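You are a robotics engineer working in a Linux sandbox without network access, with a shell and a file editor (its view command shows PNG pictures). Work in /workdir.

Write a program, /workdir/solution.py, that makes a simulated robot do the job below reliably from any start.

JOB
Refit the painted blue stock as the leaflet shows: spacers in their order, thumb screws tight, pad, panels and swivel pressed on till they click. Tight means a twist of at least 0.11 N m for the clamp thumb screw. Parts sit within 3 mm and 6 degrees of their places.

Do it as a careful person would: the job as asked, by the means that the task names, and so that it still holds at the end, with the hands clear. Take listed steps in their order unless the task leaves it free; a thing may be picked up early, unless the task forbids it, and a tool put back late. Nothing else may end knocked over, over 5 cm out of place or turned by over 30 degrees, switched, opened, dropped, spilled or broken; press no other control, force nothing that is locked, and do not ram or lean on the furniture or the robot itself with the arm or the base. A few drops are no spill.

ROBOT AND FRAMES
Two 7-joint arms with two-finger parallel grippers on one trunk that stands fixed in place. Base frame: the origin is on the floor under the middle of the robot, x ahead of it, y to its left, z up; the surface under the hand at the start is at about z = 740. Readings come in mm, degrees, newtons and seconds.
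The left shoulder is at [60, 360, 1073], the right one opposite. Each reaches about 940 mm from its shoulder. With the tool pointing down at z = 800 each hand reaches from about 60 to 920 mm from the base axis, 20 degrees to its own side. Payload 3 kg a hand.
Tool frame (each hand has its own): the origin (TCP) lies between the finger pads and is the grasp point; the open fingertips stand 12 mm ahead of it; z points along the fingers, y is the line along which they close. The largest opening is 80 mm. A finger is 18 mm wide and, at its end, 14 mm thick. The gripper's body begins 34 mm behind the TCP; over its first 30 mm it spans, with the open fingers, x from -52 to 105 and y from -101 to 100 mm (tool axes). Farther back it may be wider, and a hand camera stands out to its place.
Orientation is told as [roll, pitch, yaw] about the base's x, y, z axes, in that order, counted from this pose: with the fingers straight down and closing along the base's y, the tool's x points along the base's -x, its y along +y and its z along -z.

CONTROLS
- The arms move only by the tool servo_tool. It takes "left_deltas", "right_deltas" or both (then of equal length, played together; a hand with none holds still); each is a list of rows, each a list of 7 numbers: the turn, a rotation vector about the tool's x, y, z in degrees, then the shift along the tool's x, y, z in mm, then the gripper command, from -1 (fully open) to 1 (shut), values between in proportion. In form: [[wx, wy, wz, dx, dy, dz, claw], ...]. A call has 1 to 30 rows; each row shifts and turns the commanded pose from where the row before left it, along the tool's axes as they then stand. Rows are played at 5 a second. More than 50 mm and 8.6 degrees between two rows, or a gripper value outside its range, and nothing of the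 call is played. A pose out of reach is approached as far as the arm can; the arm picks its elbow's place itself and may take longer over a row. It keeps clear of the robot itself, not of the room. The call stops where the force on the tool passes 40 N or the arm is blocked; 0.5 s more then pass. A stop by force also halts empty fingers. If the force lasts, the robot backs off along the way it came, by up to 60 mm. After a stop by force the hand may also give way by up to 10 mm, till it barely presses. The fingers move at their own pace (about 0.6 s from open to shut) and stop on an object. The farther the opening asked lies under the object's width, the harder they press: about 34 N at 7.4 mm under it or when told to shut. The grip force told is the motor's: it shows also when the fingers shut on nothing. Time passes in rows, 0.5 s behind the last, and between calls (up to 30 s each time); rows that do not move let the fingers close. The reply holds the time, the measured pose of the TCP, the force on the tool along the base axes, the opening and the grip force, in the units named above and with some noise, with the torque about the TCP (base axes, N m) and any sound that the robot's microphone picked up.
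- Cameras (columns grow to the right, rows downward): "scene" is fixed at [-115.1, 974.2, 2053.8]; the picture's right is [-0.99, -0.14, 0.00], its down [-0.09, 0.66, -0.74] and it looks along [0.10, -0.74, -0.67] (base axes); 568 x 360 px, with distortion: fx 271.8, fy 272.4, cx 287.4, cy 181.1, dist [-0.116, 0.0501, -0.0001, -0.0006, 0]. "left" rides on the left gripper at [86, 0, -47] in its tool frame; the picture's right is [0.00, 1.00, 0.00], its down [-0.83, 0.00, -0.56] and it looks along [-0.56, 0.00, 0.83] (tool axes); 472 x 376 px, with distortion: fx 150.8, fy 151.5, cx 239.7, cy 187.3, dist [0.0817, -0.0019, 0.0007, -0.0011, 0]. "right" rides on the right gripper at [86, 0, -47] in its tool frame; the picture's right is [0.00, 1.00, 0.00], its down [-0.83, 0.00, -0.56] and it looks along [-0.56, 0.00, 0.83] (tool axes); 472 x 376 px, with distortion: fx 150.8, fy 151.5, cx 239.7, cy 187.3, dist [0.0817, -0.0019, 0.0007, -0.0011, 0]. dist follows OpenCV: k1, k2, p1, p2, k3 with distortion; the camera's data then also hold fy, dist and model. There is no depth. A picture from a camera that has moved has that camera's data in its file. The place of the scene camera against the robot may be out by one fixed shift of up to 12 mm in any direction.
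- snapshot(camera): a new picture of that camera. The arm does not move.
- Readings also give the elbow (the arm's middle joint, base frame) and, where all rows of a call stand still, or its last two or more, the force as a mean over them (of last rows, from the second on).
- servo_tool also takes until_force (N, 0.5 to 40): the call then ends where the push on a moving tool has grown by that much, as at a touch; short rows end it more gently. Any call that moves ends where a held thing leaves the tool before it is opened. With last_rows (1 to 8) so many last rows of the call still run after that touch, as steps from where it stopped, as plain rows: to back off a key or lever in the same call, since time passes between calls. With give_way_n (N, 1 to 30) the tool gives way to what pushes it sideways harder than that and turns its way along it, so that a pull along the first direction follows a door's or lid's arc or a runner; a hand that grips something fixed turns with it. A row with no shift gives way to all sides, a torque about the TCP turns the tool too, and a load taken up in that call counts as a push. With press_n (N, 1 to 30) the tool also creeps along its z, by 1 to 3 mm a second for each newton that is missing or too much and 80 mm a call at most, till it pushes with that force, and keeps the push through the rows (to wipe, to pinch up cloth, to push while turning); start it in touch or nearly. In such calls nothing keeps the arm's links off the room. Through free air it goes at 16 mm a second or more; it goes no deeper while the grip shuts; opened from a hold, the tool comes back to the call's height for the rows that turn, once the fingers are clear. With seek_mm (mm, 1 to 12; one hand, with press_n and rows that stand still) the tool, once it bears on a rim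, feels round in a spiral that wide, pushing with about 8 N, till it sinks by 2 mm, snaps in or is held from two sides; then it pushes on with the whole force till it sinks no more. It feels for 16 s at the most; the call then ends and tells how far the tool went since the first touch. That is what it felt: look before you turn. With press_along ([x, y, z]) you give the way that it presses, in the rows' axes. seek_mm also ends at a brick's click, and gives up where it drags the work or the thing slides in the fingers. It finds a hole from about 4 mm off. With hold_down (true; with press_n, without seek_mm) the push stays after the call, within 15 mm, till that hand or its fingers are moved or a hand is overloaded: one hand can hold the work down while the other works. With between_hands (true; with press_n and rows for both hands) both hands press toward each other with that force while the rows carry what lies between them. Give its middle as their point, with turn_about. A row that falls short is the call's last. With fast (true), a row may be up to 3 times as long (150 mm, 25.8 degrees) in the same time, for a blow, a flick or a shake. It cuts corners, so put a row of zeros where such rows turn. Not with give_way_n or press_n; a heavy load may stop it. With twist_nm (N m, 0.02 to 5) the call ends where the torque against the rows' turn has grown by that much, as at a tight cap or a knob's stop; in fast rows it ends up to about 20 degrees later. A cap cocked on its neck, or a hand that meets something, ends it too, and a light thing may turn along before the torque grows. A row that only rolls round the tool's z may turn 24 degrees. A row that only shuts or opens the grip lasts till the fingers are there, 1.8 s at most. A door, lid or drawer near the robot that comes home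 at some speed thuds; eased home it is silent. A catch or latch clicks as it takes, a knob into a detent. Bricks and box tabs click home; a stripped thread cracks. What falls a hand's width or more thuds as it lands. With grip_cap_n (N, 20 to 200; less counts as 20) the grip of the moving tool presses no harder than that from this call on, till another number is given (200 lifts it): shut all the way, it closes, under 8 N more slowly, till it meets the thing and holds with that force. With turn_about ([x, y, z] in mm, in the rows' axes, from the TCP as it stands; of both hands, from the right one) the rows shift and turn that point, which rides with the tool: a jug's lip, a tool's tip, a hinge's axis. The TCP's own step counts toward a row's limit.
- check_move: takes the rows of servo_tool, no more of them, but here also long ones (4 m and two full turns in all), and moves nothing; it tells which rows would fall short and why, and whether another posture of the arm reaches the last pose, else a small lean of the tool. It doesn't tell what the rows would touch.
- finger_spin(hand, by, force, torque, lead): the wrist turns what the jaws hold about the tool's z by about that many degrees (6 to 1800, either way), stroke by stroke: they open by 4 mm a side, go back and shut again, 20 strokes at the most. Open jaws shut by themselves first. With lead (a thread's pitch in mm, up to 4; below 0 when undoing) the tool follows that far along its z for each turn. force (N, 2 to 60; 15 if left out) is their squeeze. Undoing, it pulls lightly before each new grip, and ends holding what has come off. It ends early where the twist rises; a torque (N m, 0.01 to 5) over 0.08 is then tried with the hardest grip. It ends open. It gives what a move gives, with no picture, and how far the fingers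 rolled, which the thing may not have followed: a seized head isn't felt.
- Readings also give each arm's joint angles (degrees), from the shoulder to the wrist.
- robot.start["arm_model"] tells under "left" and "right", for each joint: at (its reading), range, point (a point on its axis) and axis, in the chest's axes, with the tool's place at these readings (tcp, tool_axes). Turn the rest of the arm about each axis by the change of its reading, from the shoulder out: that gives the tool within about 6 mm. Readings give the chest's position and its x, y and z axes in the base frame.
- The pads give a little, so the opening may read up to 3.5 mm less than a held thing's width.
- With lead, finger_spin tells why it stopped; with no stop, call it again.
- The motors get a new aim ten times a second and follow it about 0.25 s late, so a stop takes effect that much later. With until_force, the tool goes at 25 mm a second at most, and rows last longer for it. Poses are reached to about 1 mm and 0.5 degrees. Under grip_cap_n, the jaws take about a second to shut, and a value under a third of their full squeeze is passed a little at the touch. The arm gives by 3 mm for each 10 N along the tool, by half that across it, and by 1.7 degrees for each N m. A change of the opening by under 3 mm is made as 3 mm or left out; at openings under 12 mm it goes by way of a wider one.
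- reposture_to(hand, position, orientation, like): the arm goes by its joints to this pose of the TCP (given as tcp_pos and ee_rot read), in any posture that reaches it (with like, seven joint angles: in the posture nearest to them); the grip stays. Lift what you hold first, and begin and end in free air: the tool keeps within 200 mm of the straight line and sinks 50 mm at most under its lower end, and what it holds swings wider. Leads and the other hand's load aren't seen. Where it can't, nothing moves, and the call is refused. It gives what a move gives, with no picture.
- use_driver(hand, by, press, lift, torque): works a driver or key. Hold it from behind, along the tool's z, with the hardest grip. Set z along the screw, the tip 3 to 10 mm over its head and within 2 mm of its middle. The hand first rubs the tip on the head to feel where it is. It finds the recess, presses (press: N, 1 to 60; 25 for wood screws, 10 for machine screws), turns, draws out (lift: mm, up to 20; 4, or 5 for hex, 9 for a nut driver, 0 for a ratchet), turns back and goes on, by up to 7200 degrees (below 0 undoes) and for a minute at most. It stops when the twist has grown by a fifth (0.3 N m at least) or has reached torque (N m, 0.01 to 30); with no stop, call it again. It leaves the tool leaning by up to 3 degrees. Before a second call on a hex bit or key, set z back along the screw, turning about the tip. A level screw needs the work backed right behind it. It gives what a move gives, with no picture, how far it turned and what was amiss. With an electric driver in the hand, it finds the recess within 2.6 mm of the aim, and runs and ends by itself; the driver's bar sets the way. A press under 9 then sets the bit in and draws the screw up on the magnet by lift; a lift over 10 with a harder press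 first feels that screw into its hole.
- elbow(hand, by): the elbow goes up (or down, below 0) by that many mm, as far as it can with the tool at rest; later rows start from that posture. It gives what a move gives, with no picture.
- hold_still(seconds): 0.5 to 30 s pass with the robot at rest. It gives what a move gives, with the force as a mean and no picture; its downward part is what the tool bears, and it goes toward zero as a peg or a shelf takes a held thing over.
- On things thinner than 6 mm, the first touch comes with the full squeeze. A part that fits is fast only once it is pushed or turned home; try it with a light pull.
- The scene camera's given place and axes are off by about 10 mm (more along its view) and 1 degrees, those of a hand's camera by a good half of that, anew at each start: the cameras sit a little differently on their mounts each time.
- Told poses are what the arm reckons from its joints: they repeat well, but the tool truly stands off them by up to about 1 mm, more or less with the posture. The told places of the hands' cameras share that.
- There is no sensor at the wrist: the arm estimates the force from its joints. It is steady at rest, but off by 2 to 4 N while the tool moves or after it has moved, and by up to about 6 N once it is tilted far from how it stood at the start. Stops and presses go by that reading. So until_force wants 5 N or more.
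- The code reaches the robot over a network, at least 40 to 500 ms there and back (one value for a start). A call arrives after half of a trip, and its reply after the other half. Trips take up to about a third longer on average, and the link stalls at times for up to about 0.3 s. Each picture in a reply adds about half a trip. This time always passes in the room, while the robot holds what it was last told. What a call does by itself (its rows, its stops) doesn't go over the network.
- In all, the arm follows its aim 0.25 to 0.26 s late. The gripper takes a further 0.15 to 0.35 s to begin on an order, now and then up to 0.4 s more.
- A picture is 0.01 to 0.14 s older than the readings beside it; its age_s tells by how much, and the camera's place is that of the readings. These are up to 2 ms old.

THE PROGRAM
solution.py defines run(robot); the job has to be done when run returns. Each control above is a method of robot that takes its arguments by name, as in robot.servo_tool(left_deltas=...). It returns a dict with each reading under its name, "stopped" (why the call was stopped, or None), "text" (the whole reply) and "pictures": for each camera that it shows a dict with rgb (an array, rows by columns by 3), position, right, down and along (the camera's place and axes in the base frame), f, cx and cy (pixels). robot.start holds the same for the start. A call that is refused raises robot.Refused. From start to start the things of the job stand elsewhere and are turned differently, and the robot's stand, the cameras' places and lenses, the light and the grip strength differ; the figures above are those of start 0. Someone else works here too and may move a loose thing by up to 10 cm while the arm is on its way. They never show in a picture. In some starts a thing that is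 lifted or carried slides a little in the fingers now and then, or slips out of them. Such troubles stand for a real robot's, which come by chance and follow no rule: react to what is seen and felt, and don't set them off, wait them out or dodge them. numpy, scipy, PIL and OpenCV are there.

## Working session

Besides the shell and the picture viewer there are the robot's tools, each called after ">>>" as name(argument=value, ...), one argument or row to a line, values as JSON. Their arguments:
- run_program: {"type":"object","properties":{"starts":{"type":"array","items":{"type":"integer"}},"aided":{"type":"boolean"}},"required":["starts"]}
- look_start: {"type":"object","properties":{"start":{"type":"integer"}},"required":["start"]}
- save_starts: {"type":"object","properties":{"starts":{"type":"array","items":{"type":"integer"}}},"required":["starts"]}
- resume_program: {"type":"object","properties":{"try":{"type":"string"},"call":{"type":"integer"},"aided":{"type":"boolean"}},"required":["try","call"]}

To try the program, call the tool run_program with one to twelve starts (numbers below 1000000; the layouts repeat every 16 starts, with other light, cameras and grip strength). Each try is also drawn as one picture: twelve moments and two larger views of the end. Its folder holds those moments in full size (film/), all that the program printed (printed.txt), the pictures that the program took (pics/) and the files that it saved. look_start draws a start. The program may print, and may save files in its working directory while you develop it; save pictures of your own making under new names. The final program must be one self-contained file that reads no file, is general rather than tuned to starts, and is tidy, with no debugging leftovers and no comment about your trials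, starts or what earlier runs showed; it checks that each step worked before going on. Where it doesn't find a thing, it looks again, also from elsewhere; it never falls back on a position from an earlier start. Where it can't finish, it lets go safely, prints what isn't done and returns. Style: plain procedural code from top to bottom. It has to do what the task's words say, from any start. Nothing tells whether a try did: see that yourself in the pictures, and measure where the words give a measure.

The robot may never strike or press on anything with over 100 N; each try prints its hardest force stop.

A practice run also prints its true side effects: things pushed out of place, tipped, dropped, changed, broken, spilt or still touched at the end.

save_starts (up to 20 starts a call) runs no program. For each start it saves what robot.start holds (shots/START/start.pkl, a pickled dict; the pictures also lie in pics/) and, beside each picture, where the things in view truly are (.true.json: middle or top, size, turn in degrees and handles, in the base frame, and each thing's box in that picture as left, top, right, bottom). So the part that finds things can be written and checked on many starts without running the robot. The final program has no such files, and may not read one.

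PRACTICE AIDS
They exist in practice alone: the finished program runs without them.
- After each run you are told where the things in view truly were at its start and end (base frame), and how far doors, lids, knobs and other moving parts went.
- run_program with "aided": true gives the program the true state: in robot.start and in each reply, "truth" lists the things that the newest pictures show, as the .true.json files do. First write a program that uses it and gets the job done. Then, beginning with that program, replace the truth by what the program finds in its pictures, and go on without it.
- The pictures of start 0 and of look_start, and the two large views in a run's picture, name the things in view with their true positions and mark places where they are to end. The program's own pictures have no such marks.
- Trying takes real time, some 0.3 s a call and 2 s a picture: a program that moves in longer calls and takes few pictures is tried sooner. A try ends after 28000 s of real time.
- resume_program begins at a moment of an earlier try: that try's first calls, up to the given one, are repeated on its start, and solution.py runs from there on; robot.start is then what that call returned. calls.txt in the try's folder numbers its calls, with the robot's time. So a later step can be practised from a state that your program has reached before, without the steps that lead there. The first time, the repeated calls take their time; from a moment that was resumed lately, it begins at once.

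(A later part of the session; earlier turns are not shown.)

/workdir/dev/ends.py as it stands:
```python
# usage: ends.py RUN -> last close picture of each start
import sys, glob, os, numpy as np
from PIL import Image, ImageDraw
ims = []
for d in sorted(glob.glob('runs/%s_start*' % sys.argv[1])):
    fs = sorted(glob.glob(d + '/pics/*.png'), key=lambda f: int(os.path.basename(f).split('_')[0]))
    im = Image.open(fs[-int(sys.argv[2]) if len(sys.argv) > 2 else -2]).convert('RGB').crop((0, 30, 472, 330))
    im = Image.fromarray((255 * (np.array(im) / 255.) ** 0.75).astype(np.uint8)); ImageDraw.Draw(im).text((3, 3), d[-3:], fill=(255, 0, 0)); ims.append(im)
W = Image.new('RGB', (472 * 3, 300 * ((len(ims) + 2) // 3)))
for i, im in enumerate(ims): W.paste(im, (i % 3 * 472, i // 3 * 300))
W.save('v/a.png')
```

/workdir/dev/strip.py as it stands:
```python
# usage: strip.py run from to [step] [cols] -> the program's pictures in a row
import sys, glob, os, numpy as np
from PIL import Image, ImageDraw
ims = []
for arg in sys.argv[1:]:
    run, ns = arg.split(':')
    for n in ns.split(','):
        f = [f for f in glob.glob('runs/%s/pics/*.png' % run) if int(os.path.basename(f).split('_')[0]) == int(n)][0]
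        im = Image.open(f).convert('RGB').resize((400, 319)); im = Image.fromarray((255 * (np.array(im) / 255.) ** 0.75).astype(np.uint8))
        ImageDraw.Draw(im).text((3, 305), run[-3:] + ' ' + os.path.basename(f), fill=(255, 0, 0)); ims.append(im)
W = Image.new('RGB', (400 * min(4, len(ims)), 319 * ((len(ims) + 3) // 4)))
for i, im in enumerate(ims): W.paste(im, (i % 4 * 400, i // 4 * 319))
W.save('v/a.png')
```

>>> run_program(
  starts=[290,291,292,293,294,295,296,297,298,299,300,301],
)

```text
start 290: the program ran to its end; ended at 1538 s after 989 calls; force stops 0; side effects: none; picture: runs/103_start290/film.png
truly, at the start (base frame, mm): white butt spacer middle [635.0, -264.0, 771.0], turned 0.0 degrees; grey butt spacer middle [635.0, -159.0, 771.0], turned 0.0 degrees; orange butt spacer middle [635.0, -212.0, 771.0], turned 0.0 degrees; blue cheek rest middle [466.0, -235.0, 771.0], turned 93.0 degrees; black recoil pad middle [635.0, -318.0, 771.0], turned 0.0 degrees; clamp thumb screw middle [739.0, 278.0, 765.0], turned -77.0 degrees; clamp thumb screw middle [459.0, 192.0, 765.0], turned -54.0 degrees; carbon side panel middle [680.0, 420.0, 764.0], turned -90.0 degrees; rubber grip panel middle [617.0, 392.0, 762.0], turned -178.0 degrees; push button swivel middle [469.0, 345.0, 784.0], turned 0.0 degrees; blue butt stock middle [626.0, 143.0, 785.0], turned -90.0 degrees; beige work board middle [580.0, 70.0, 764.0], turned -90.0 degrees
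truly, at the end (base frame, mm): white butt spacer middle [624.0, -28.0, 784.0], turned -1.0 degrees; grey butt spacer middle [624.0, -36.0, 784.0], turned -1.0 degrees; orange butt spacer middle [624.0, -44.0, 784.0], turned -1.0 degrees; blue cheek rest middle [586.0, 70.0, 785.0], turned -91.0 degrees; black recoil pad middle [624.0, -62.0, 785.0], turned -1.0 degrees; clamp thumb screw middle [600.0, 108.0, 808.0], turned -165.0 degrees; clamp thumb screw middle [598.0, 30.0, 808.0], turned 175.0 degrees; carbon side panel middle [649.0, 95.0, 805.0], turned -91.0 degrees; rubber grip panel middle [652.0, 241.0, 806.0], turned 89.0 degrees; push button swivel middle [655.0, -1.0, 815.0], turned -92.0 degrees; blue butt stock middle [626.0, 143.0, 785.0], turned -91.0 degrees; beige work board middle [580.0, 71.0, 764.0], turned -90.0 degrees; stock leaflet middle [928.0, 192.0, 873.0], turned -88.0 degrees
done

start 291: the program ran to its end; ended at 1538 s after 1125 calls; force stops 0; side effects: none; picture: runs/103_start291/film.png
truly, at the start (base frame, mm): white butt spacer middle [635.0, -364.0, 771.0], turned 0.0 degrees; grey butt spacer middle [635.0, -259.0, 771.0], turned 0.0 degrees; orange butt spacer middle [635.0, -312.0, 771.0], turned 0.0 degrees; blue cheek rest middle [458.0, -405.0, 771.0], turned -170.0 degrees; black recoil pad middle [635.0, -418.0, 771.0], turned 0.0 degrees; clamp thumb screw middle [766.0, 186.0, 749.0], turned -37.0 degrees; clamp thumb screw middle [477.0, 54.0, 766.0], turned 89.0 degrees; carbon side panel middle [755.0, 100.0, 748.0], turned -87.0 degrees; rubber grip panel middle [563.0, 367.0, 762.0], turned -144.0 degrees; push button swivel middle [469.0, 245.0, 784.0], turned 0.0 degrees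; blue butt stock middle [626.0, 43.0, 785.0], turned -90.0 degrees; beige work board middle [580.0, -30.0, 764.0], turned -90.0 degrees
truly, at the end (base frame, mm): white butt spacer middle [625.0, -129.0, 784.0], turned -1.0 degrees; grey butt spacer middle [625.0, -137.0, 784.0], turned -1.0 degrees; orange butt spacer middle [625.0, -145.0, 784.0], turned -1.0 degrees; blue cheek rest middle [587.0, -30.0, 785.0], turned -92.0 degrees; black recoil pad middle [624.0, -162.0, 785.0], turned -1.0 degrees; clamp thumb screw middle [598.0, -70.0, 808.0], turned 165.0 degrees; clamp thumb screw middle [600.0, 8.0, 808.0], turned -162.0 degrees; carbon side panel middle [650.0, -5.0, 805.0], turned 89.0 degrees; rubber grip panel middle [654.0, 141.0, 806.0], turned -91.0 degrees; push button swivel middle [656.0, -102.0, 815.0], turned -94.0 degrees; blue butt stock middle [627.0, 43.0, 785.0], turned -91.0 degrees; beige work board middle [580.0, -29.0, 764.0], turned -90.0 degrees; stock leaflet middle [892.0, -58.0, 873.0], turned -86.0 degrees
done

start 292: the program ran to its end; ended at 1784 s after 995 calls; force stops 0; side effects: none; picture: runs/103_start292/film.png
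truly, at the start (base frame, mm): white butt spacer middle [585.0, -214.0, 771.0], turned 0.0 degrees; grey butt spacer middle [585.0, -109.0, 771.0], turned 0.0 degrees; orange butt spacer middle [585.0, -162.0, 771.0], turned 0.0 degrees; blue cheek rest middle [413.0, 1.0, 771.0], turned 151.0 degrees; black recoil pad middle [585.0, -268.0, 771.0], turned 0.0 degrees; clamp thumb screw middle [513.0, 422.0, 766.0], turned -32.0 degrees; clamp thumb screw middle [501.0, 502.0, 766.0], turned -54.0 degrees; carbon side panel middle [698.0, 448.0, 755.0], turned 47.0 degrees; rubber grip panel middle [369.0, 286.0, 756.0], turned 52.0 degrees; push button swivel middle [419.0, 395.0, 784.0], turned 0.0 degrees; blue butt stock middle [576.0, 192.0, 785.0], turned -90.0 degrees; wooden rod handle middle [810.0, 595.0, 811.0], turned -90.0 degrees; brass rod guide middle [665.0, 645.0, 767.0], turned -90.0 degrees
truly, at the end (base frame, mm): white butt spacer middle [573.0, 22.0, 784.0], turned -1.0 degrees; grey butt spacer middle [573.0, 14.0, 784.0], turned -1.0 degrees; orange butt spacer middle [573.0, 6.0, 784.0], turned -1.0 degrees; blue cheek rest middle [536.0, 120.0, 785.0], turned -91.0 degrees; black recoil pad middle [573.0, -12.0, 785.0], turned -1.0 degrees; clamp thumb screw middle [549.0, 158.0, 808.0], turned -45.0 degrees; clamp thumb screw middle [547.0, 80.0, 808.0], turned -107.0 degrees; carbon side panel middle [599.0, 145.0, 805.0], turned 89.0 degrees; rubber grip panel middle [602.0, 291.0, 806.0], turned 88.0 degrees; push button swivel middle [604.0, 49.0, 815.0], turned -93.0 degrees; blue butt stock middle [576.0, 193.0, 785.0], turned -91.0 degrees; beige work board middle [530.0, 121.0, 764.0], turned -90.0 degrees; stock leaflet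 middle [844.0, 108.0, 873.0], turned -87.0 degrees
done

start 293: the program ran to its end; ended at 1451 s after 953 calls; force stops 0; side effects: none; picture: runs/103_start293/film.png
truly, at the start (base frame, mm): white butt spacer middle [685.0, -264.0, 771.0], turned 0.0 degrees; grey butt spacer middle [685.0, -159.0, 771.0], turned 0.0 degrees; orange butt spacer middle [685.0, -212.0, 771.0], turned 0.0 degrees; blue cheek rest middle [523.0, -3.0, 771.0], turned 88.0 degrees; black recoil pad middle [685.0, -318.0, 771.0], turned 0.0 degrees; clamp thumb screw middle [492.0, 499.0, 766.0], turned -131.0 degrees; clamp thumb screw middle [573.0, 384.0, 762.0], turned -104.0 degrees; carbon side panel middle [697.0, 355.0, 760.0], turned 167.0 degrees; rubber grip panel middle [795.0, 322.0, 750.0], turned -1.0 degrees; push button swivel middle [519.0, 345.0, 784.0], turned 0.0 degrees; blue butt stock middle [676.0, 142.0, 785.0], turned -90.0 degrees; beige work board middle [630.0, 70.0, 764.0], turned -90.0 degrees
truly, at the end (base frame, mm): white butt spacer middle [677.0, -29.0, 784.0], turned -1.0 degrees; grey butt spacer middle [676.0, -37.0, 784.0], turned -1.0 degrees; orange butt spacer middle [677.0, -45.0, 784.0], turned -1.0 degrees; blue cheek rest middle [637.0, 69.0, 785.0], turned -91.0 degrees; black recoil pad middle [676.0, -62.0, 785.0], turned -1.0 degrees; clamp thumb screw middle [650.0, 30.0, 808.0], turned 13.0 degrees; carbon side panel middle [701.0, 95.0, 805.0], turned 89.0 degrees; rubber grip panel middle [702.0, 241.0, 806.0], turned -91.0 degrees; push button swivel middle [708.0, -1.0, 815.0], turned -92.0 degrees; blue butt stock middle [677.0, 143.0, 785.0], turned -91.0 degrees; beige work board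 middle [630.0, 70.0, 764.0], turned -90.0 degrees; stock leaflet middle [926.0, 47.0, 873.0], turned -97.0 degrees
done

start 294: the program ran to its end; ended at 1495 s after 985 calls; force stops 0; side effects: none; picture: runs/103_start294/film.png
truly, at the start (base frame, mm): white butt spacer middle [635.0, -214.0, 771.0], turned 0.0 degrees; grey butt spacer middle [635.0, -109.0, 771.0], turned 0.0 degrees; orange butt spacer middle [635.0, -162.0, 771.0], turned 0.0 degrees; blue cheek rest middle [465.0, 4.0, 771.0], turned -140.0 degrees; black recoil pad middle [635.0, -268.0, 771.0], turned 0.0 degrees; clamp thumb screw middle [613.0, 410.0, 765.0], turned 114.0 degrees; clamp thumb screw middle [459.0, 283.0, 765.0], turned -36.0 degrees; carbon side panel middle [740.0, 430.0, 755.0], turned -118.0 degrees; rubber grip panel middle [412.0, 458.0, 750.0], turned 168.0 degrees; push button swivel middle [469.0, 395.0, 784.0], turned 0.0 degrees; blue butt stock middle [626.0, 193.0, 785.0], turned -90.0 degrees; beige work board middle [580.0, 120.0, 764.0], turned -90.0 degrees; brass rod guide middle [715.0, 645.0, 767.0], turned -90.0 degrees; wooden rod handle middle [860.0, 595.0, 811.0], turned -90.0 degrees; stock leaflet middle [938.0, 144.0, 873.0], turned -104.0 degrees
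truly, at the end (base frame, mm): white butt spacer middle [622.0, 22.0, 784.0], turned -2.0 degrees; grey butt spacer middle [622.0, 14.0, 784.0], turned -2.0 degrees; orange butt spacer middle [622.0, 6.0, 784.0], turned -2.0 degrees; blue cheek rest middle [585.0, 120.0, 785.0], turned -91.0 degrees; black recoil pad middle [622.0, -12.0, 785.0], turned -2.0 degrees; clamp thumb screw middle [597.0, 81.0, 808.0], turned -142.0 degrees; clamp thumb screw middle [599.0, 159.0, 808.0], turned 135.0 degrees; carbon side panel middle [648.0, 145.0, 805.0], turned -92.0 degrees; rubber grip panel middle [652.0, 291.0, 806.0], turned 88.0 degrees; push button swivel middle [654.0, 49.0, 815.0], turned -92.0 degrees; blue butt stock middle [626.0, 193.0, 785.0], turned -92.0 degrees; beige work board middle [580.0, 121.0, 764.0], turned -90.0 degrees; stock leaflet middle [938.0, 144.0, 873.0], turned -104.0 degrees
done

start 295: the program ran to its end; ended at 1507 s after 1006 calls; force stops 0; side effects: none; picture: runs/103_start295/film.png
truly, at the start (base frame, mm): white butt spacer middle [685.0, -314.0, 771.0], turned 0.0 degrees; grey butt spacer middle [685.0, -209.0, 771.0], turned 0.0 degrees; orange butt spacer middle [685.0, -262.0, 771.0], turned 0.0 degrees; blue cheek rest middle [540.0, 49.0, 771.0], turned 92.0 degrees; black recoil pad middle [685.0, -368.0, 771.0], turned 0.0 degrees; clamp thumb screw middle [767.0, 289.0, 765.0], turned -115.0 degrees; clamp thumb screw middle [503.0, 224.0, 765.0], turned 75.0 degrees; carbon side panel middle [769.0, 380.0, 757.0], turned -49.0 degrees; rubber grip panel middle [559.0, 407.0, 762.0], turned -12.0 degrees; push button swivel middle [519.0, 295.0, 784.0], turned 0.0 degrees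; blue butt stock middle [676.0, 93.0, 785.0], turned -90.0 degrees; beige work board middle [630.0, 20.0, 764.0], turned -90.0 degrees
truly, at the end (base frame, mm): white butt spacer middle [679.0, -78.0, 784.0], turned -1.0 degrees; grey butt spacer middle [679.0, -86.0, 784.0], turned -1.0 degrees; orange butt spacer middle [678.0, -94.0, 784.0], turned -1.0 degrees; blue cheek rest middle [639.0, 20.0, 785.0], turned -90.0 degrees; black recoil pad middle [678.0, -111.0, 785.0], turned -1.0 degrees; clamp thumb screw middle [652.0, -19.0, 808.0], turned -165.0 degrees; clamp thumb screw middle [653.0, 59.0, 808.0], turned -164.0 degrees; carbon side panel middle [702.0, 46.0, 805.0], turned -91.0 degrees; rubber grip panel middle [704.0, 192.0, 806.0], turned -91.0 degrees; push button swivel middle [709.0, -51.0, 815.0], turned -91.0 degrees; blue butt stock middle [679.0, 94.0, 785.0], turned -91.0 degrees; beige work board middle [631.0, 20.0, 764.0], turned -90.0 degrees; stock leaflet middle [926.0, 99.0, 873.0], turned -87.0 degrees
done

start 296: the program ran to its end; ended at 1620 s after 1049 calls; force stops 0; side effects: none; picture: runs/103_start296/film.png
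truly, at the start (base frame, mm): white butt spacer middle [535.0, -214.0, 771.0], turned 0.0 degrees; grey butt spacer middle [535.0, -109.0, 771.0], turned 0.0 degrees; orange butt spacer middle [535.0, -162.0, 771.0], turned 0.0 degrees; blue cheek rest middle [367.0, -49.0, 771.0], turned 85.0 degrees; black recoil pad middle [535.0, -268.0, 771.0], turned 0.0 degrees; clamp thumb screw middle [371.0, 358.0, 765.0], turned -6.0 degrees; clamp thumb screw middle [336.0, 214.0, 765.0], turned -55.0 degrees; carbon side panel middle [537.0, 502.0, 764.0], turned -140.0 degrees; rubber grip panel middle [321.0, 278.0, 756.0], turned 91.0 degrees; push button swivel middle [369.0, 395.0, 784.0], turned 0.0 degrees; blue butt stock middle [526.0, 192.0, 785.0], turned -90.0 degrees; beige work board middle [480.0, 120.0, 764.0], turned -90.0 degrees; stock leaflet middle [805.0, 179.0, 873.0], turned -101.0 degrees
truly, at the end (base frame, mm): white butt spacer middle [523.0, 22.0, 784.0], turned -1.0 degrees; grey butt spacer middle [523.0, 14.0, 784.0], turned -1.0 degrees; orange butt spacer middle [523.0, 6.0, 784.0], turned -1.0 degrees; blue cheek rest middle [486.0, 121.0, 785.0], turned -91.0 degrees; black recoil pad middle [523.0, -11.0, 785.0], turned -1.0 degrees; clamp thumb screw middle [497.0, 81.0, 808.0], turned -141.0 degrees; carbon side panel middle [548.0, 146.0, 805.0], turned 89.0 degrees; rubber grip panel middle [551.0, 292.0, 806.0], turned 89.0 degrees; push button swivel middle [555.0, 50.0, 815.0], turned -93.0 degrees; blue butt stock middle [525.0, 194.0, 785.0], turned -91.0 degrees; beige work board middle [480.0, 121.0, 764.0], turned -90.0 degrees; stock leaflet middle [805.0, 179.0, 873.0], turned -101.0 degrees
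trying again: the orange spacer has slipped
done

start 297: the program ran to its end; ended at 1409 s after 985 calls; force stops 0; side effects: none; picture: runs/103_start297/film.png
truly, at the start (base frame, mm): white butt spacer middle [685.0, -364.0, 771.0], turned 0.0 degrees; grey butt spacer middle [685.0, -259.0, 771.0], turned 0.0 degrees; orange butt spacer middle [685.0, -312.0, 771.0], turned 0.0 degrees; blue cheek rest middle [503.0, -279.0, 771.0], turned -100.0 degrees; black recoil pad middle [685.0, -418.0, 771.0], turned 0.0 degrees; clamp thumb screw middle [647.0, 413.0, 753.0], turned -7.0 degrees; clamp thumb screw middle [470.0, 35.0, 754.0], turned 132.0 degrees; carbon side panel middle [780.0, 280.0, 755.0], turned 31.0 degrees; rubber grip panel middle [482.0, 393.0, 757.0], turned -21.0 degrees; push button swivel middle [519.0, 245.0, 784.0], turned 0.0 degrees; blue butt stock middle [676.0, 42.0, 785.0], turned -90.0 degrees; beige work board middle [630.0, -30.0, 764.0], turned -90.0 degrees
truly, at the end (base frame, mm): white butt spacer middle [677.0, -128.0, 784.0], turned -1.0 degrees; grey butt spacer middle [677.0, -136.0, 784.0], turned -1.0 degrees; orange butt spacer middle [677.0, -144.0, 784.0], turned -1.0 degrees; blue cheek rest middle [638.0, -30.0, 785.0], turned -91.0 degrees; black recoil pad middle [677.0, -161.0, 785.0], turned -1.0 degrees; clamp thumb screw middle [651.0, -69.0, 808.0], turned -164.0 degrees; clamp thumb screw middle [652.0, 9.0, 808.0], turned -133.0 degrees; carbon side panel middle [702.0, -4.0, 805.0], turned 89.0 degrees; rubber grip panel middle [704.0, 142.0, 806.0], turned -91.0 degrees; push button swivel middle [709.0, -100.0, 815.0], turned -91.0 degrees; blue butt stock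 middle [679.0, 44.0, 785.0], turned -91.0 degrees; beige work board middle [630.0, -29.0, 764.0], turned -90.0 degrees; stock leaflet middle [963.0, -43.0, 873.0], turned -95.0 degrees
done

start 298: the program ran to its end; ended at 1746 s after 1173 calls; force stops 0; side effects: none; picture: runs/103_start298/film.png
truly, at the start (base frame, mm): white butt spacer middle [685.0, -264.0, 771.0], turned 0.0 degrees; grey butt spacer middle [685.0, -159.0, 771.0], turned 0.0 degrees; orange butt spacer middle [685.0, -212.0, 771.0], turned 0.0 degrees; blue cheek rest middle [505.0, -41.0, 771.0], turned 41.0 degrees; black recoil pad middle [685.0, -318.0, 771.0], turned 0.0 degrees; clamp thumb screw middle [477.0, 476.0, 765.0], turned -105.0 degrees; clamp thumb screw middle [579.0, 106.0, 765.0], turned 53.0 degrees; carbon side panel middle [789.0, 402.0, 755.0], turned -163.0 degrees; rubber grip panel middle [554.0, 252.0, 762.0], turned 21.0 degrees; push button swivel middle [519.0, 345.0, 784.0], turned 0.0 degrees; blue butt stock middle [676.0, 143.0, 785.0], turned -90.0 degrees; beige work board middle [630.0, 70.0, 764.0], turned -90.0 degrees
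truly, at the end (base frame, mm): white butt spacer middle [672.0, -29.0, 784.0], turned -2.0 degrees; grey butt spacer middle [671.0, -37.0, 784.0], turned -2.0 degrees; orange butt spacer middle [671.0, -45.0, 784.0], turned -2.0 degrees; blue cheek rest middle [635.0, 70.0, 785.0], turned -91.0 degrees; black recoil pad middle [670.0, -62.0, 785.0], turned -2.0 degrees; clamp thumb screw middle [646.0, 30.0, 808.0], turned -163.0 degrees; clamp thumb screw middle [649.0, 108.0, 808.0], turned -140.0 degrees; carbon side panel middle [698.0, 95.0, 805.0], turned -92.0 degrees; rubber grip panel middle [703.0, 241.0, 806.0], turned -92.0 degrees; push button swivel middle [703.0, -2.0, 815.0], turned -94.0 degrees; blue butt stock middle [676.0, 143.0, 785.0], turned -92.0 degrees; beige work board middle [630.0, 71.0, 764.0], turned -90.0 degrees; stock leaflet middle [933.0, -2.0, 873.0], turned -93.0 degrees
trying again: the grey spacer has slipped
trying again: the grey spacer has slipped
trying again: the recoil pad has slipped
trying again: the recoil pad has slipped
done

start 299: the program ran to its end; ended at 1273 s after 927 calls; force stops 0; side effects: none; picture: runs/103_start299/film.png
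truly, at the start (base frame, mm): white butt spacer middle [585.0, -364.0, 771.0], turned 0.0 degrees; grey butt spacer middle [585.0, -259.0, 771.0], turned 0.0 degrees; orange butt spacer middle [585.0, -312.0, 771.0], turned 0.0 degrees; blue cheek rest middle [432.0, -436.0, 771.0], turned 103.0 degrees; black recoil pad middle [585.0, -418.0, 771.0], turned 0.0 degrees; clamp thumb screw middle [526.0, 247.0, 765.0], turned 147.0 degrees; clamp thumb screw middle [481.0, 343.0, 761.0], turned 156.0 degrees; carbon side panel middle [415.0, 144.0, 760.0], turned -77.0 degrees; rubber grip panel middle [662.0, 319.0, 763.0], turned -47.0 degrees; blue butt stock middle [576.0, 43.0, 785.0], turned -90.0 degrees; beige work board middle [530.0, -30.0, 764.0], turned -90.0 degrees; stock leaflet middle [870.0, 2.0, 873.0], turned -108.0 degrees; wooden rod handle middle [810.0, 445.0, 811.0], turned -90.0 degrees; brass rod guide middle [665.0, 495.0, 767.0], turned -90.0 degrees
truly, at the end (base frame, mm): white butt spacer middle [573.0, -127.0, 784.0], turned -2.0 degrees; grey butt spacer middle [573.0, -135.0, 784.0], turned -2.0 degrees; orange butt spacer middle [573.0, -144.0, 784.0], turned -2.0 degrees; blue cheek rest middle [536.0, -29.0, 785.0], turned -92.0 degrees; black recoil pad middle [572.0, -161.0, 785.0], turned -2.0 degrees; clamp thumb screw middle [547.0, -69.0, 808.0], turned -167.0 degrees; carbon side panel middle [599.0, -4.0, 805.0], turned -92.0 degrees; push button swivel middle [604.0, -101.0, 815.0], turned -92.0 degrees; blue butt stock middle [577.0, 44.0, 785.0], turned -92.0 degrees; beige work board middle [530.0, -28.0, 764.0], turned -90.0 degrees; stock leaflet middle [870.0, 2.0, 873.0], turned -108.0 degrees
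done

start 300: the program ran to its end; ended at 1532 s after 1024 calls; force stops 0; side effects: none; picture: runs/103_start300/film.png
truly, at the start (base frame, mm): white butt spacer middle [635.0, -264.0, 771.0], turned 0.0 degrees; grey butt spacer middle [635.0, -159.0, 771.0], turned 0.0 degrees; orange butt spacer middle [635.0, -212.0, 771.0], turned 0.0 degrees; blue cheek rest middle [470.0, -28.0, 771.0], turned 66.0 degrees; black recoil pad middle [635.0, -318.0, 771.0], turned 0.0 degrees; clamp thumb screw middle [535.0, 350.0, 766.0], turned -147.0 degrees; clamp thumb screw middle [508.0, 257.0, 766.0], turned -112.0 degrees; carbon side panel middle [744.0, 431.0, 755.0], turned 129.0 degrees; rubber grip panel middle [632.0, 403.0, 762.0], turned 132.0 degrees; push button swivel middle [469.0, 345.0, 784.0], turned 0.0 degrees; blue butt stock middle [626.0, 143.0, 785.0], turned -90.0 degrees; beige work board middle [580.0, 70.0, 764.0], turned -90.0 degrees
truly, at the end (base frame, mm): white butt spacer middle [626.0, -28.0, 784.0], turned -1.0 degrees; grey butt spacer middle [627.0, -36.0, 784.0], turned -1.0 degrees; orange butt spacer middle [627.0, -44.0, 784.0], turned 0.0 degrees; blue cheek rest middle [587.0, 70.0, 785.0], turned -91.0 degrees; black recoil pad middle [626.0, -61.0, 785.0], turned -1.0 degrees; clamp thumb screw middle [599.0, 31.0, 808.0], turned -166.0 degrees; clamp thumb screw middle [600.0, 109.0, 808.0], turned -152.0 degrees; carbon side panel middle [650.0, 96.0, 805.0], turned 90.0 degrees; rubber grip panel middle [651.0, 242.0, 806.0], turned 89.0 degrees; push button swivel middle [657.0, 0.0, 815.0], turned -92.0 degrees; blue butt stock middle [626.0, 144.0, 785.0], turned -91.0 degrees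; beige work board middle [580.0, 70.0, 764.0], turned -90.0 degrees; stock leaflet middle [911.0, 48.0, 873.0], turned -93.0 degrees
done

start 301: the program ran to its end; ended at 1411 s after 990 calls; force stops 0; side effects: none; picture: runs/103_start301/film.png
truly, at the start (base frame, mm): white butt spacer middle [635.0, -264.0, 771.0], turned 0.0 degrees; grey butt spacer middle [635.0, -159.0, 771.0], turned 0.0 degrees; orange butt spacer middle [635.0, -212.0, 771.0], turned 0.0 degrees; blue cheek rest middle [469.0, -338.0, 771.0], turned 114.0 degrees; black recoil pad middle [635.0, -318.0, 771.0], turned 0.0 degrees; clamp thumb screw middle [616.0, 449.0, 765.0], turned -62.0 degrees; clamp thumb screw middle [517.0, 158.0, 765.0], turned 10.0 degrees; carbon side panel middle [729.0, 435.0, 756.0], turned -177.0 degrees; rubber grip panel middle [482.0, 258.0, 762.0], turned 125.0 degrees; push button swivel middle [469.0, 345.0, 784.0], turned 0.0 degrees; blue butt stock middle [626.0, 142.0, 785.0], turned -90.0 degrees; beige work board middle [580.0, 70.0, 764.0], turned -90.0 degrees
truly, at the end (base frame, mm): white butt spacer middle [625.0, -28.0, 784.0], turned -1.0 degrees; grey butt spacer middle [625.0, -36.0, 784.0], turned -1.0 degrees; orange butt spacer middle [625.0, -44.0, 784.0], turned -1.0 degrees; blue cheek rest middle [586.0, 70.0, 785.0], turned -91.0 degrees; black recoil pad middle [625.0, -61.0, 785.0], turned -1.0 degrees; clamp thumb screw middle [598.0, 31.0, 808.0], turned -163.0 degrees; clamp thumb screw middle [599.0, 109.0, 808.0], turned -180.0 degrees; carbon side panel middle [649.0, 96.0, 805.0], turned 89.0 degrees; rubber grip panel middle [651.0, 242.0, 806.0], turned 89.0 degrees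; push button swivel middle [656.0, 0.0, 815.0], turned -92.0 degrees; blue butt stock middle [626.0, 144.0, 785.0], turned -91.0 degrees; beige work board middle [580.0, 71.0, 764.0], turned -90.0 degrees; stock leaflet middle [918.0, 30.0, 873.0], turned -88.0 degrees
trying again: the orange spacer has slipped
done
```

```bash
cd /workdir; cmp solution.py sol_c18b.py && cmp solution.py runs/103_start301/solution.py && echo "same file as run 103"; wc -l solution.py; awk 'length>120' solution.py | wc -l; grep -n -i "truth\|pickle\|open(\|debug\|todo\|trial\|start [0-9]\|time\.sleep" solution.py | head; grep -n "^import\|^from" solution.py; grep -n "print(" solution.py; grep -n "#" solution.py | grep -v "# ------" | cut -c1-150; python3 dev/ends.py 103 2
```

```text
same file as run 103
2324 solution.py
0
6:import contextlib
7:import itertools
8:import math
9:import re
11:import cv2
12:import numpy as np
13:from scipy.spatial import cKDTree
14:from scipy.spatial.transform import Rotation
2300:            print("trying again:", trouble)
2324:    print("not done: " + ", ".join(left) if left else "done")
411:# A part's axes are those of the stock once the part is seated. Its "tint" is the least of some mixes of
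412:# red, green, blue and a constant, the colours taken against the board's beige; in it the part is bright.
413:# A grip is a closing axis, a place for the TCP, the width there and a cost.
528:# How each part looks after it has fallen over: the tilts to try, its height then, and the grips for taking it up.
529:# Such a grip is a closing axis, the way of the fingers, a place for the TCP and the width there.
```

View /workdir/v/a.png

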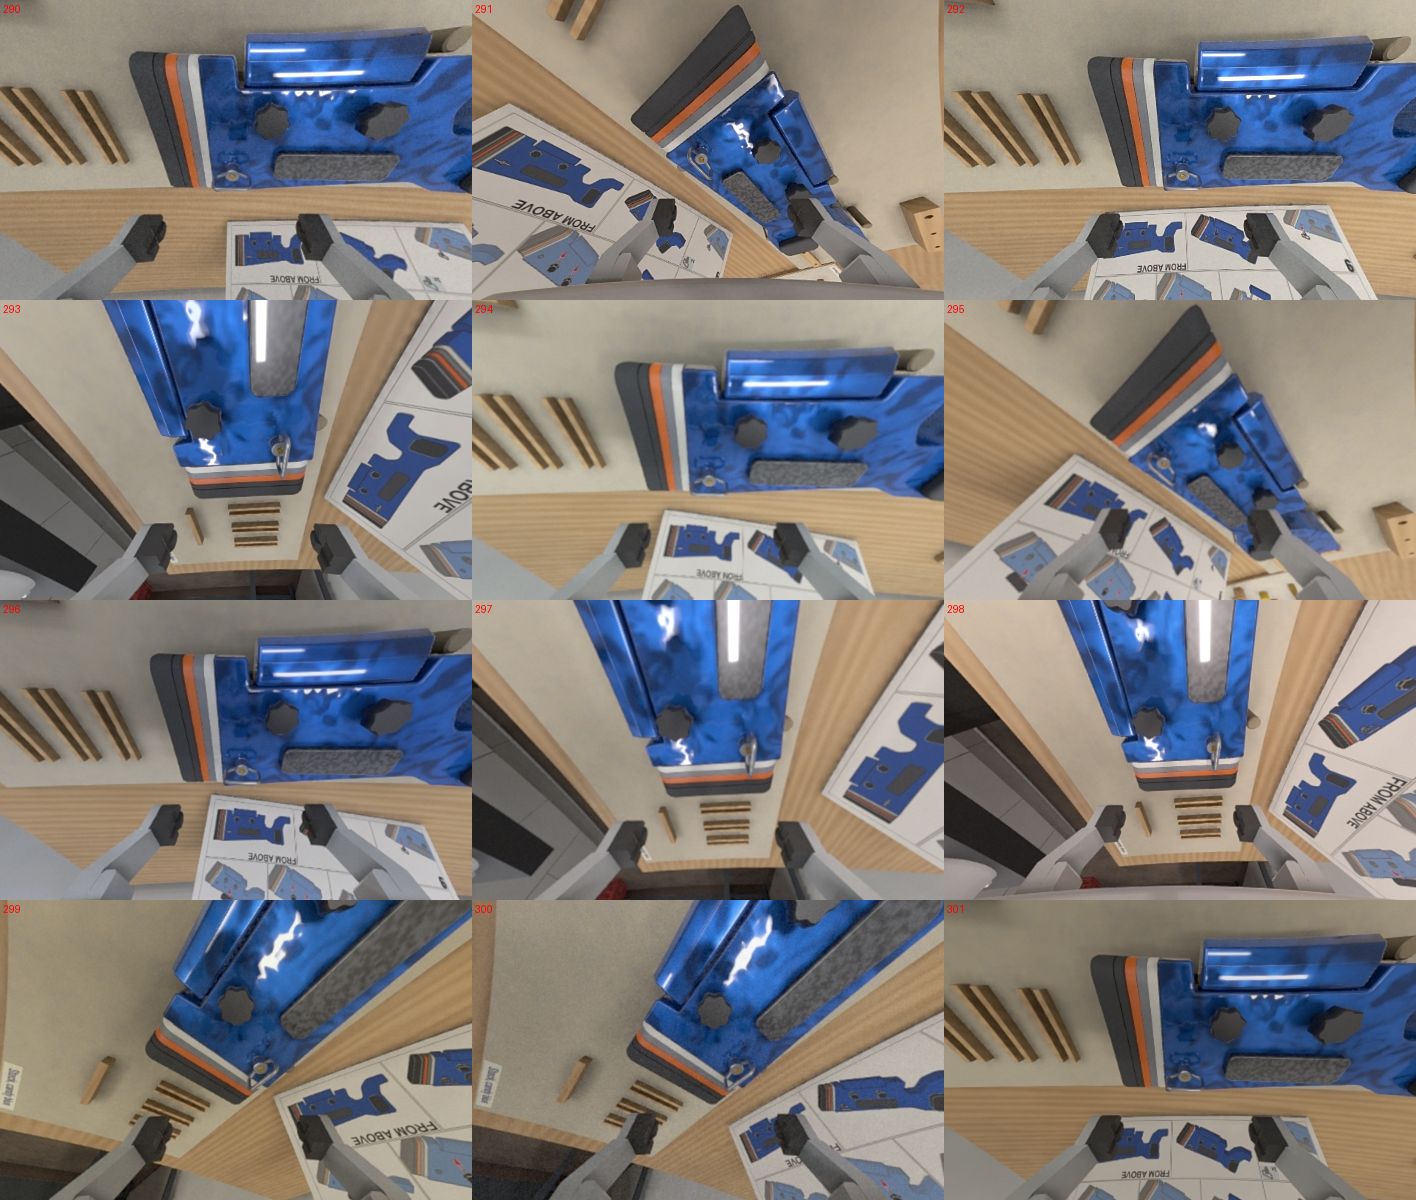

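```bash
cd /workdir; a=$(ls runs/103_start293/pics | grep png | sed 's/_.*//' | sort -n | tail -14 | head -4 | tr '\n' ',' | sed 's/,$//'); b=$(ls runs/103_start299/pics | grep png | sed 's/_.*//' | sort -n | tail -14 | head -4 | tr '\n' ',' | sed 's/,$//'); python3 dev/strip.py 103_start293:$a 103_start299:$b
```

```text
(no output)
```

View /workdir/v/a.png

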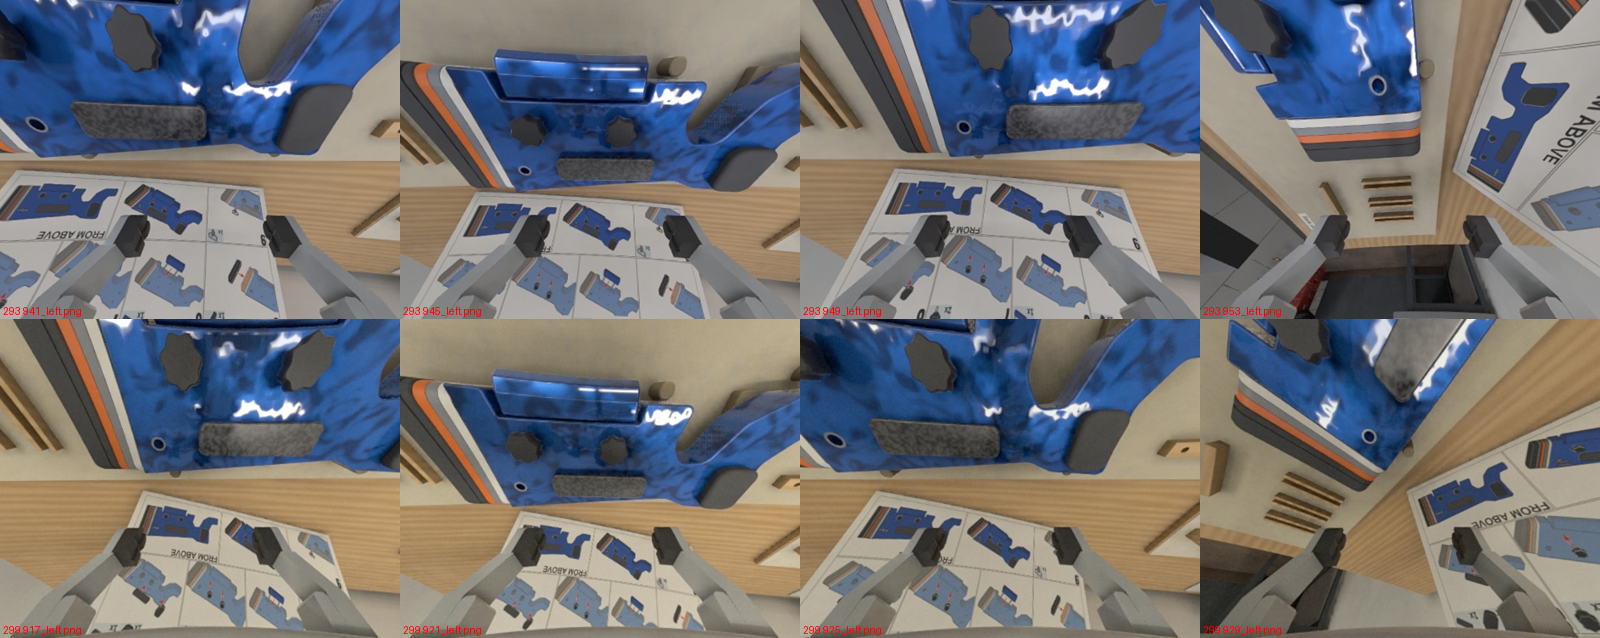

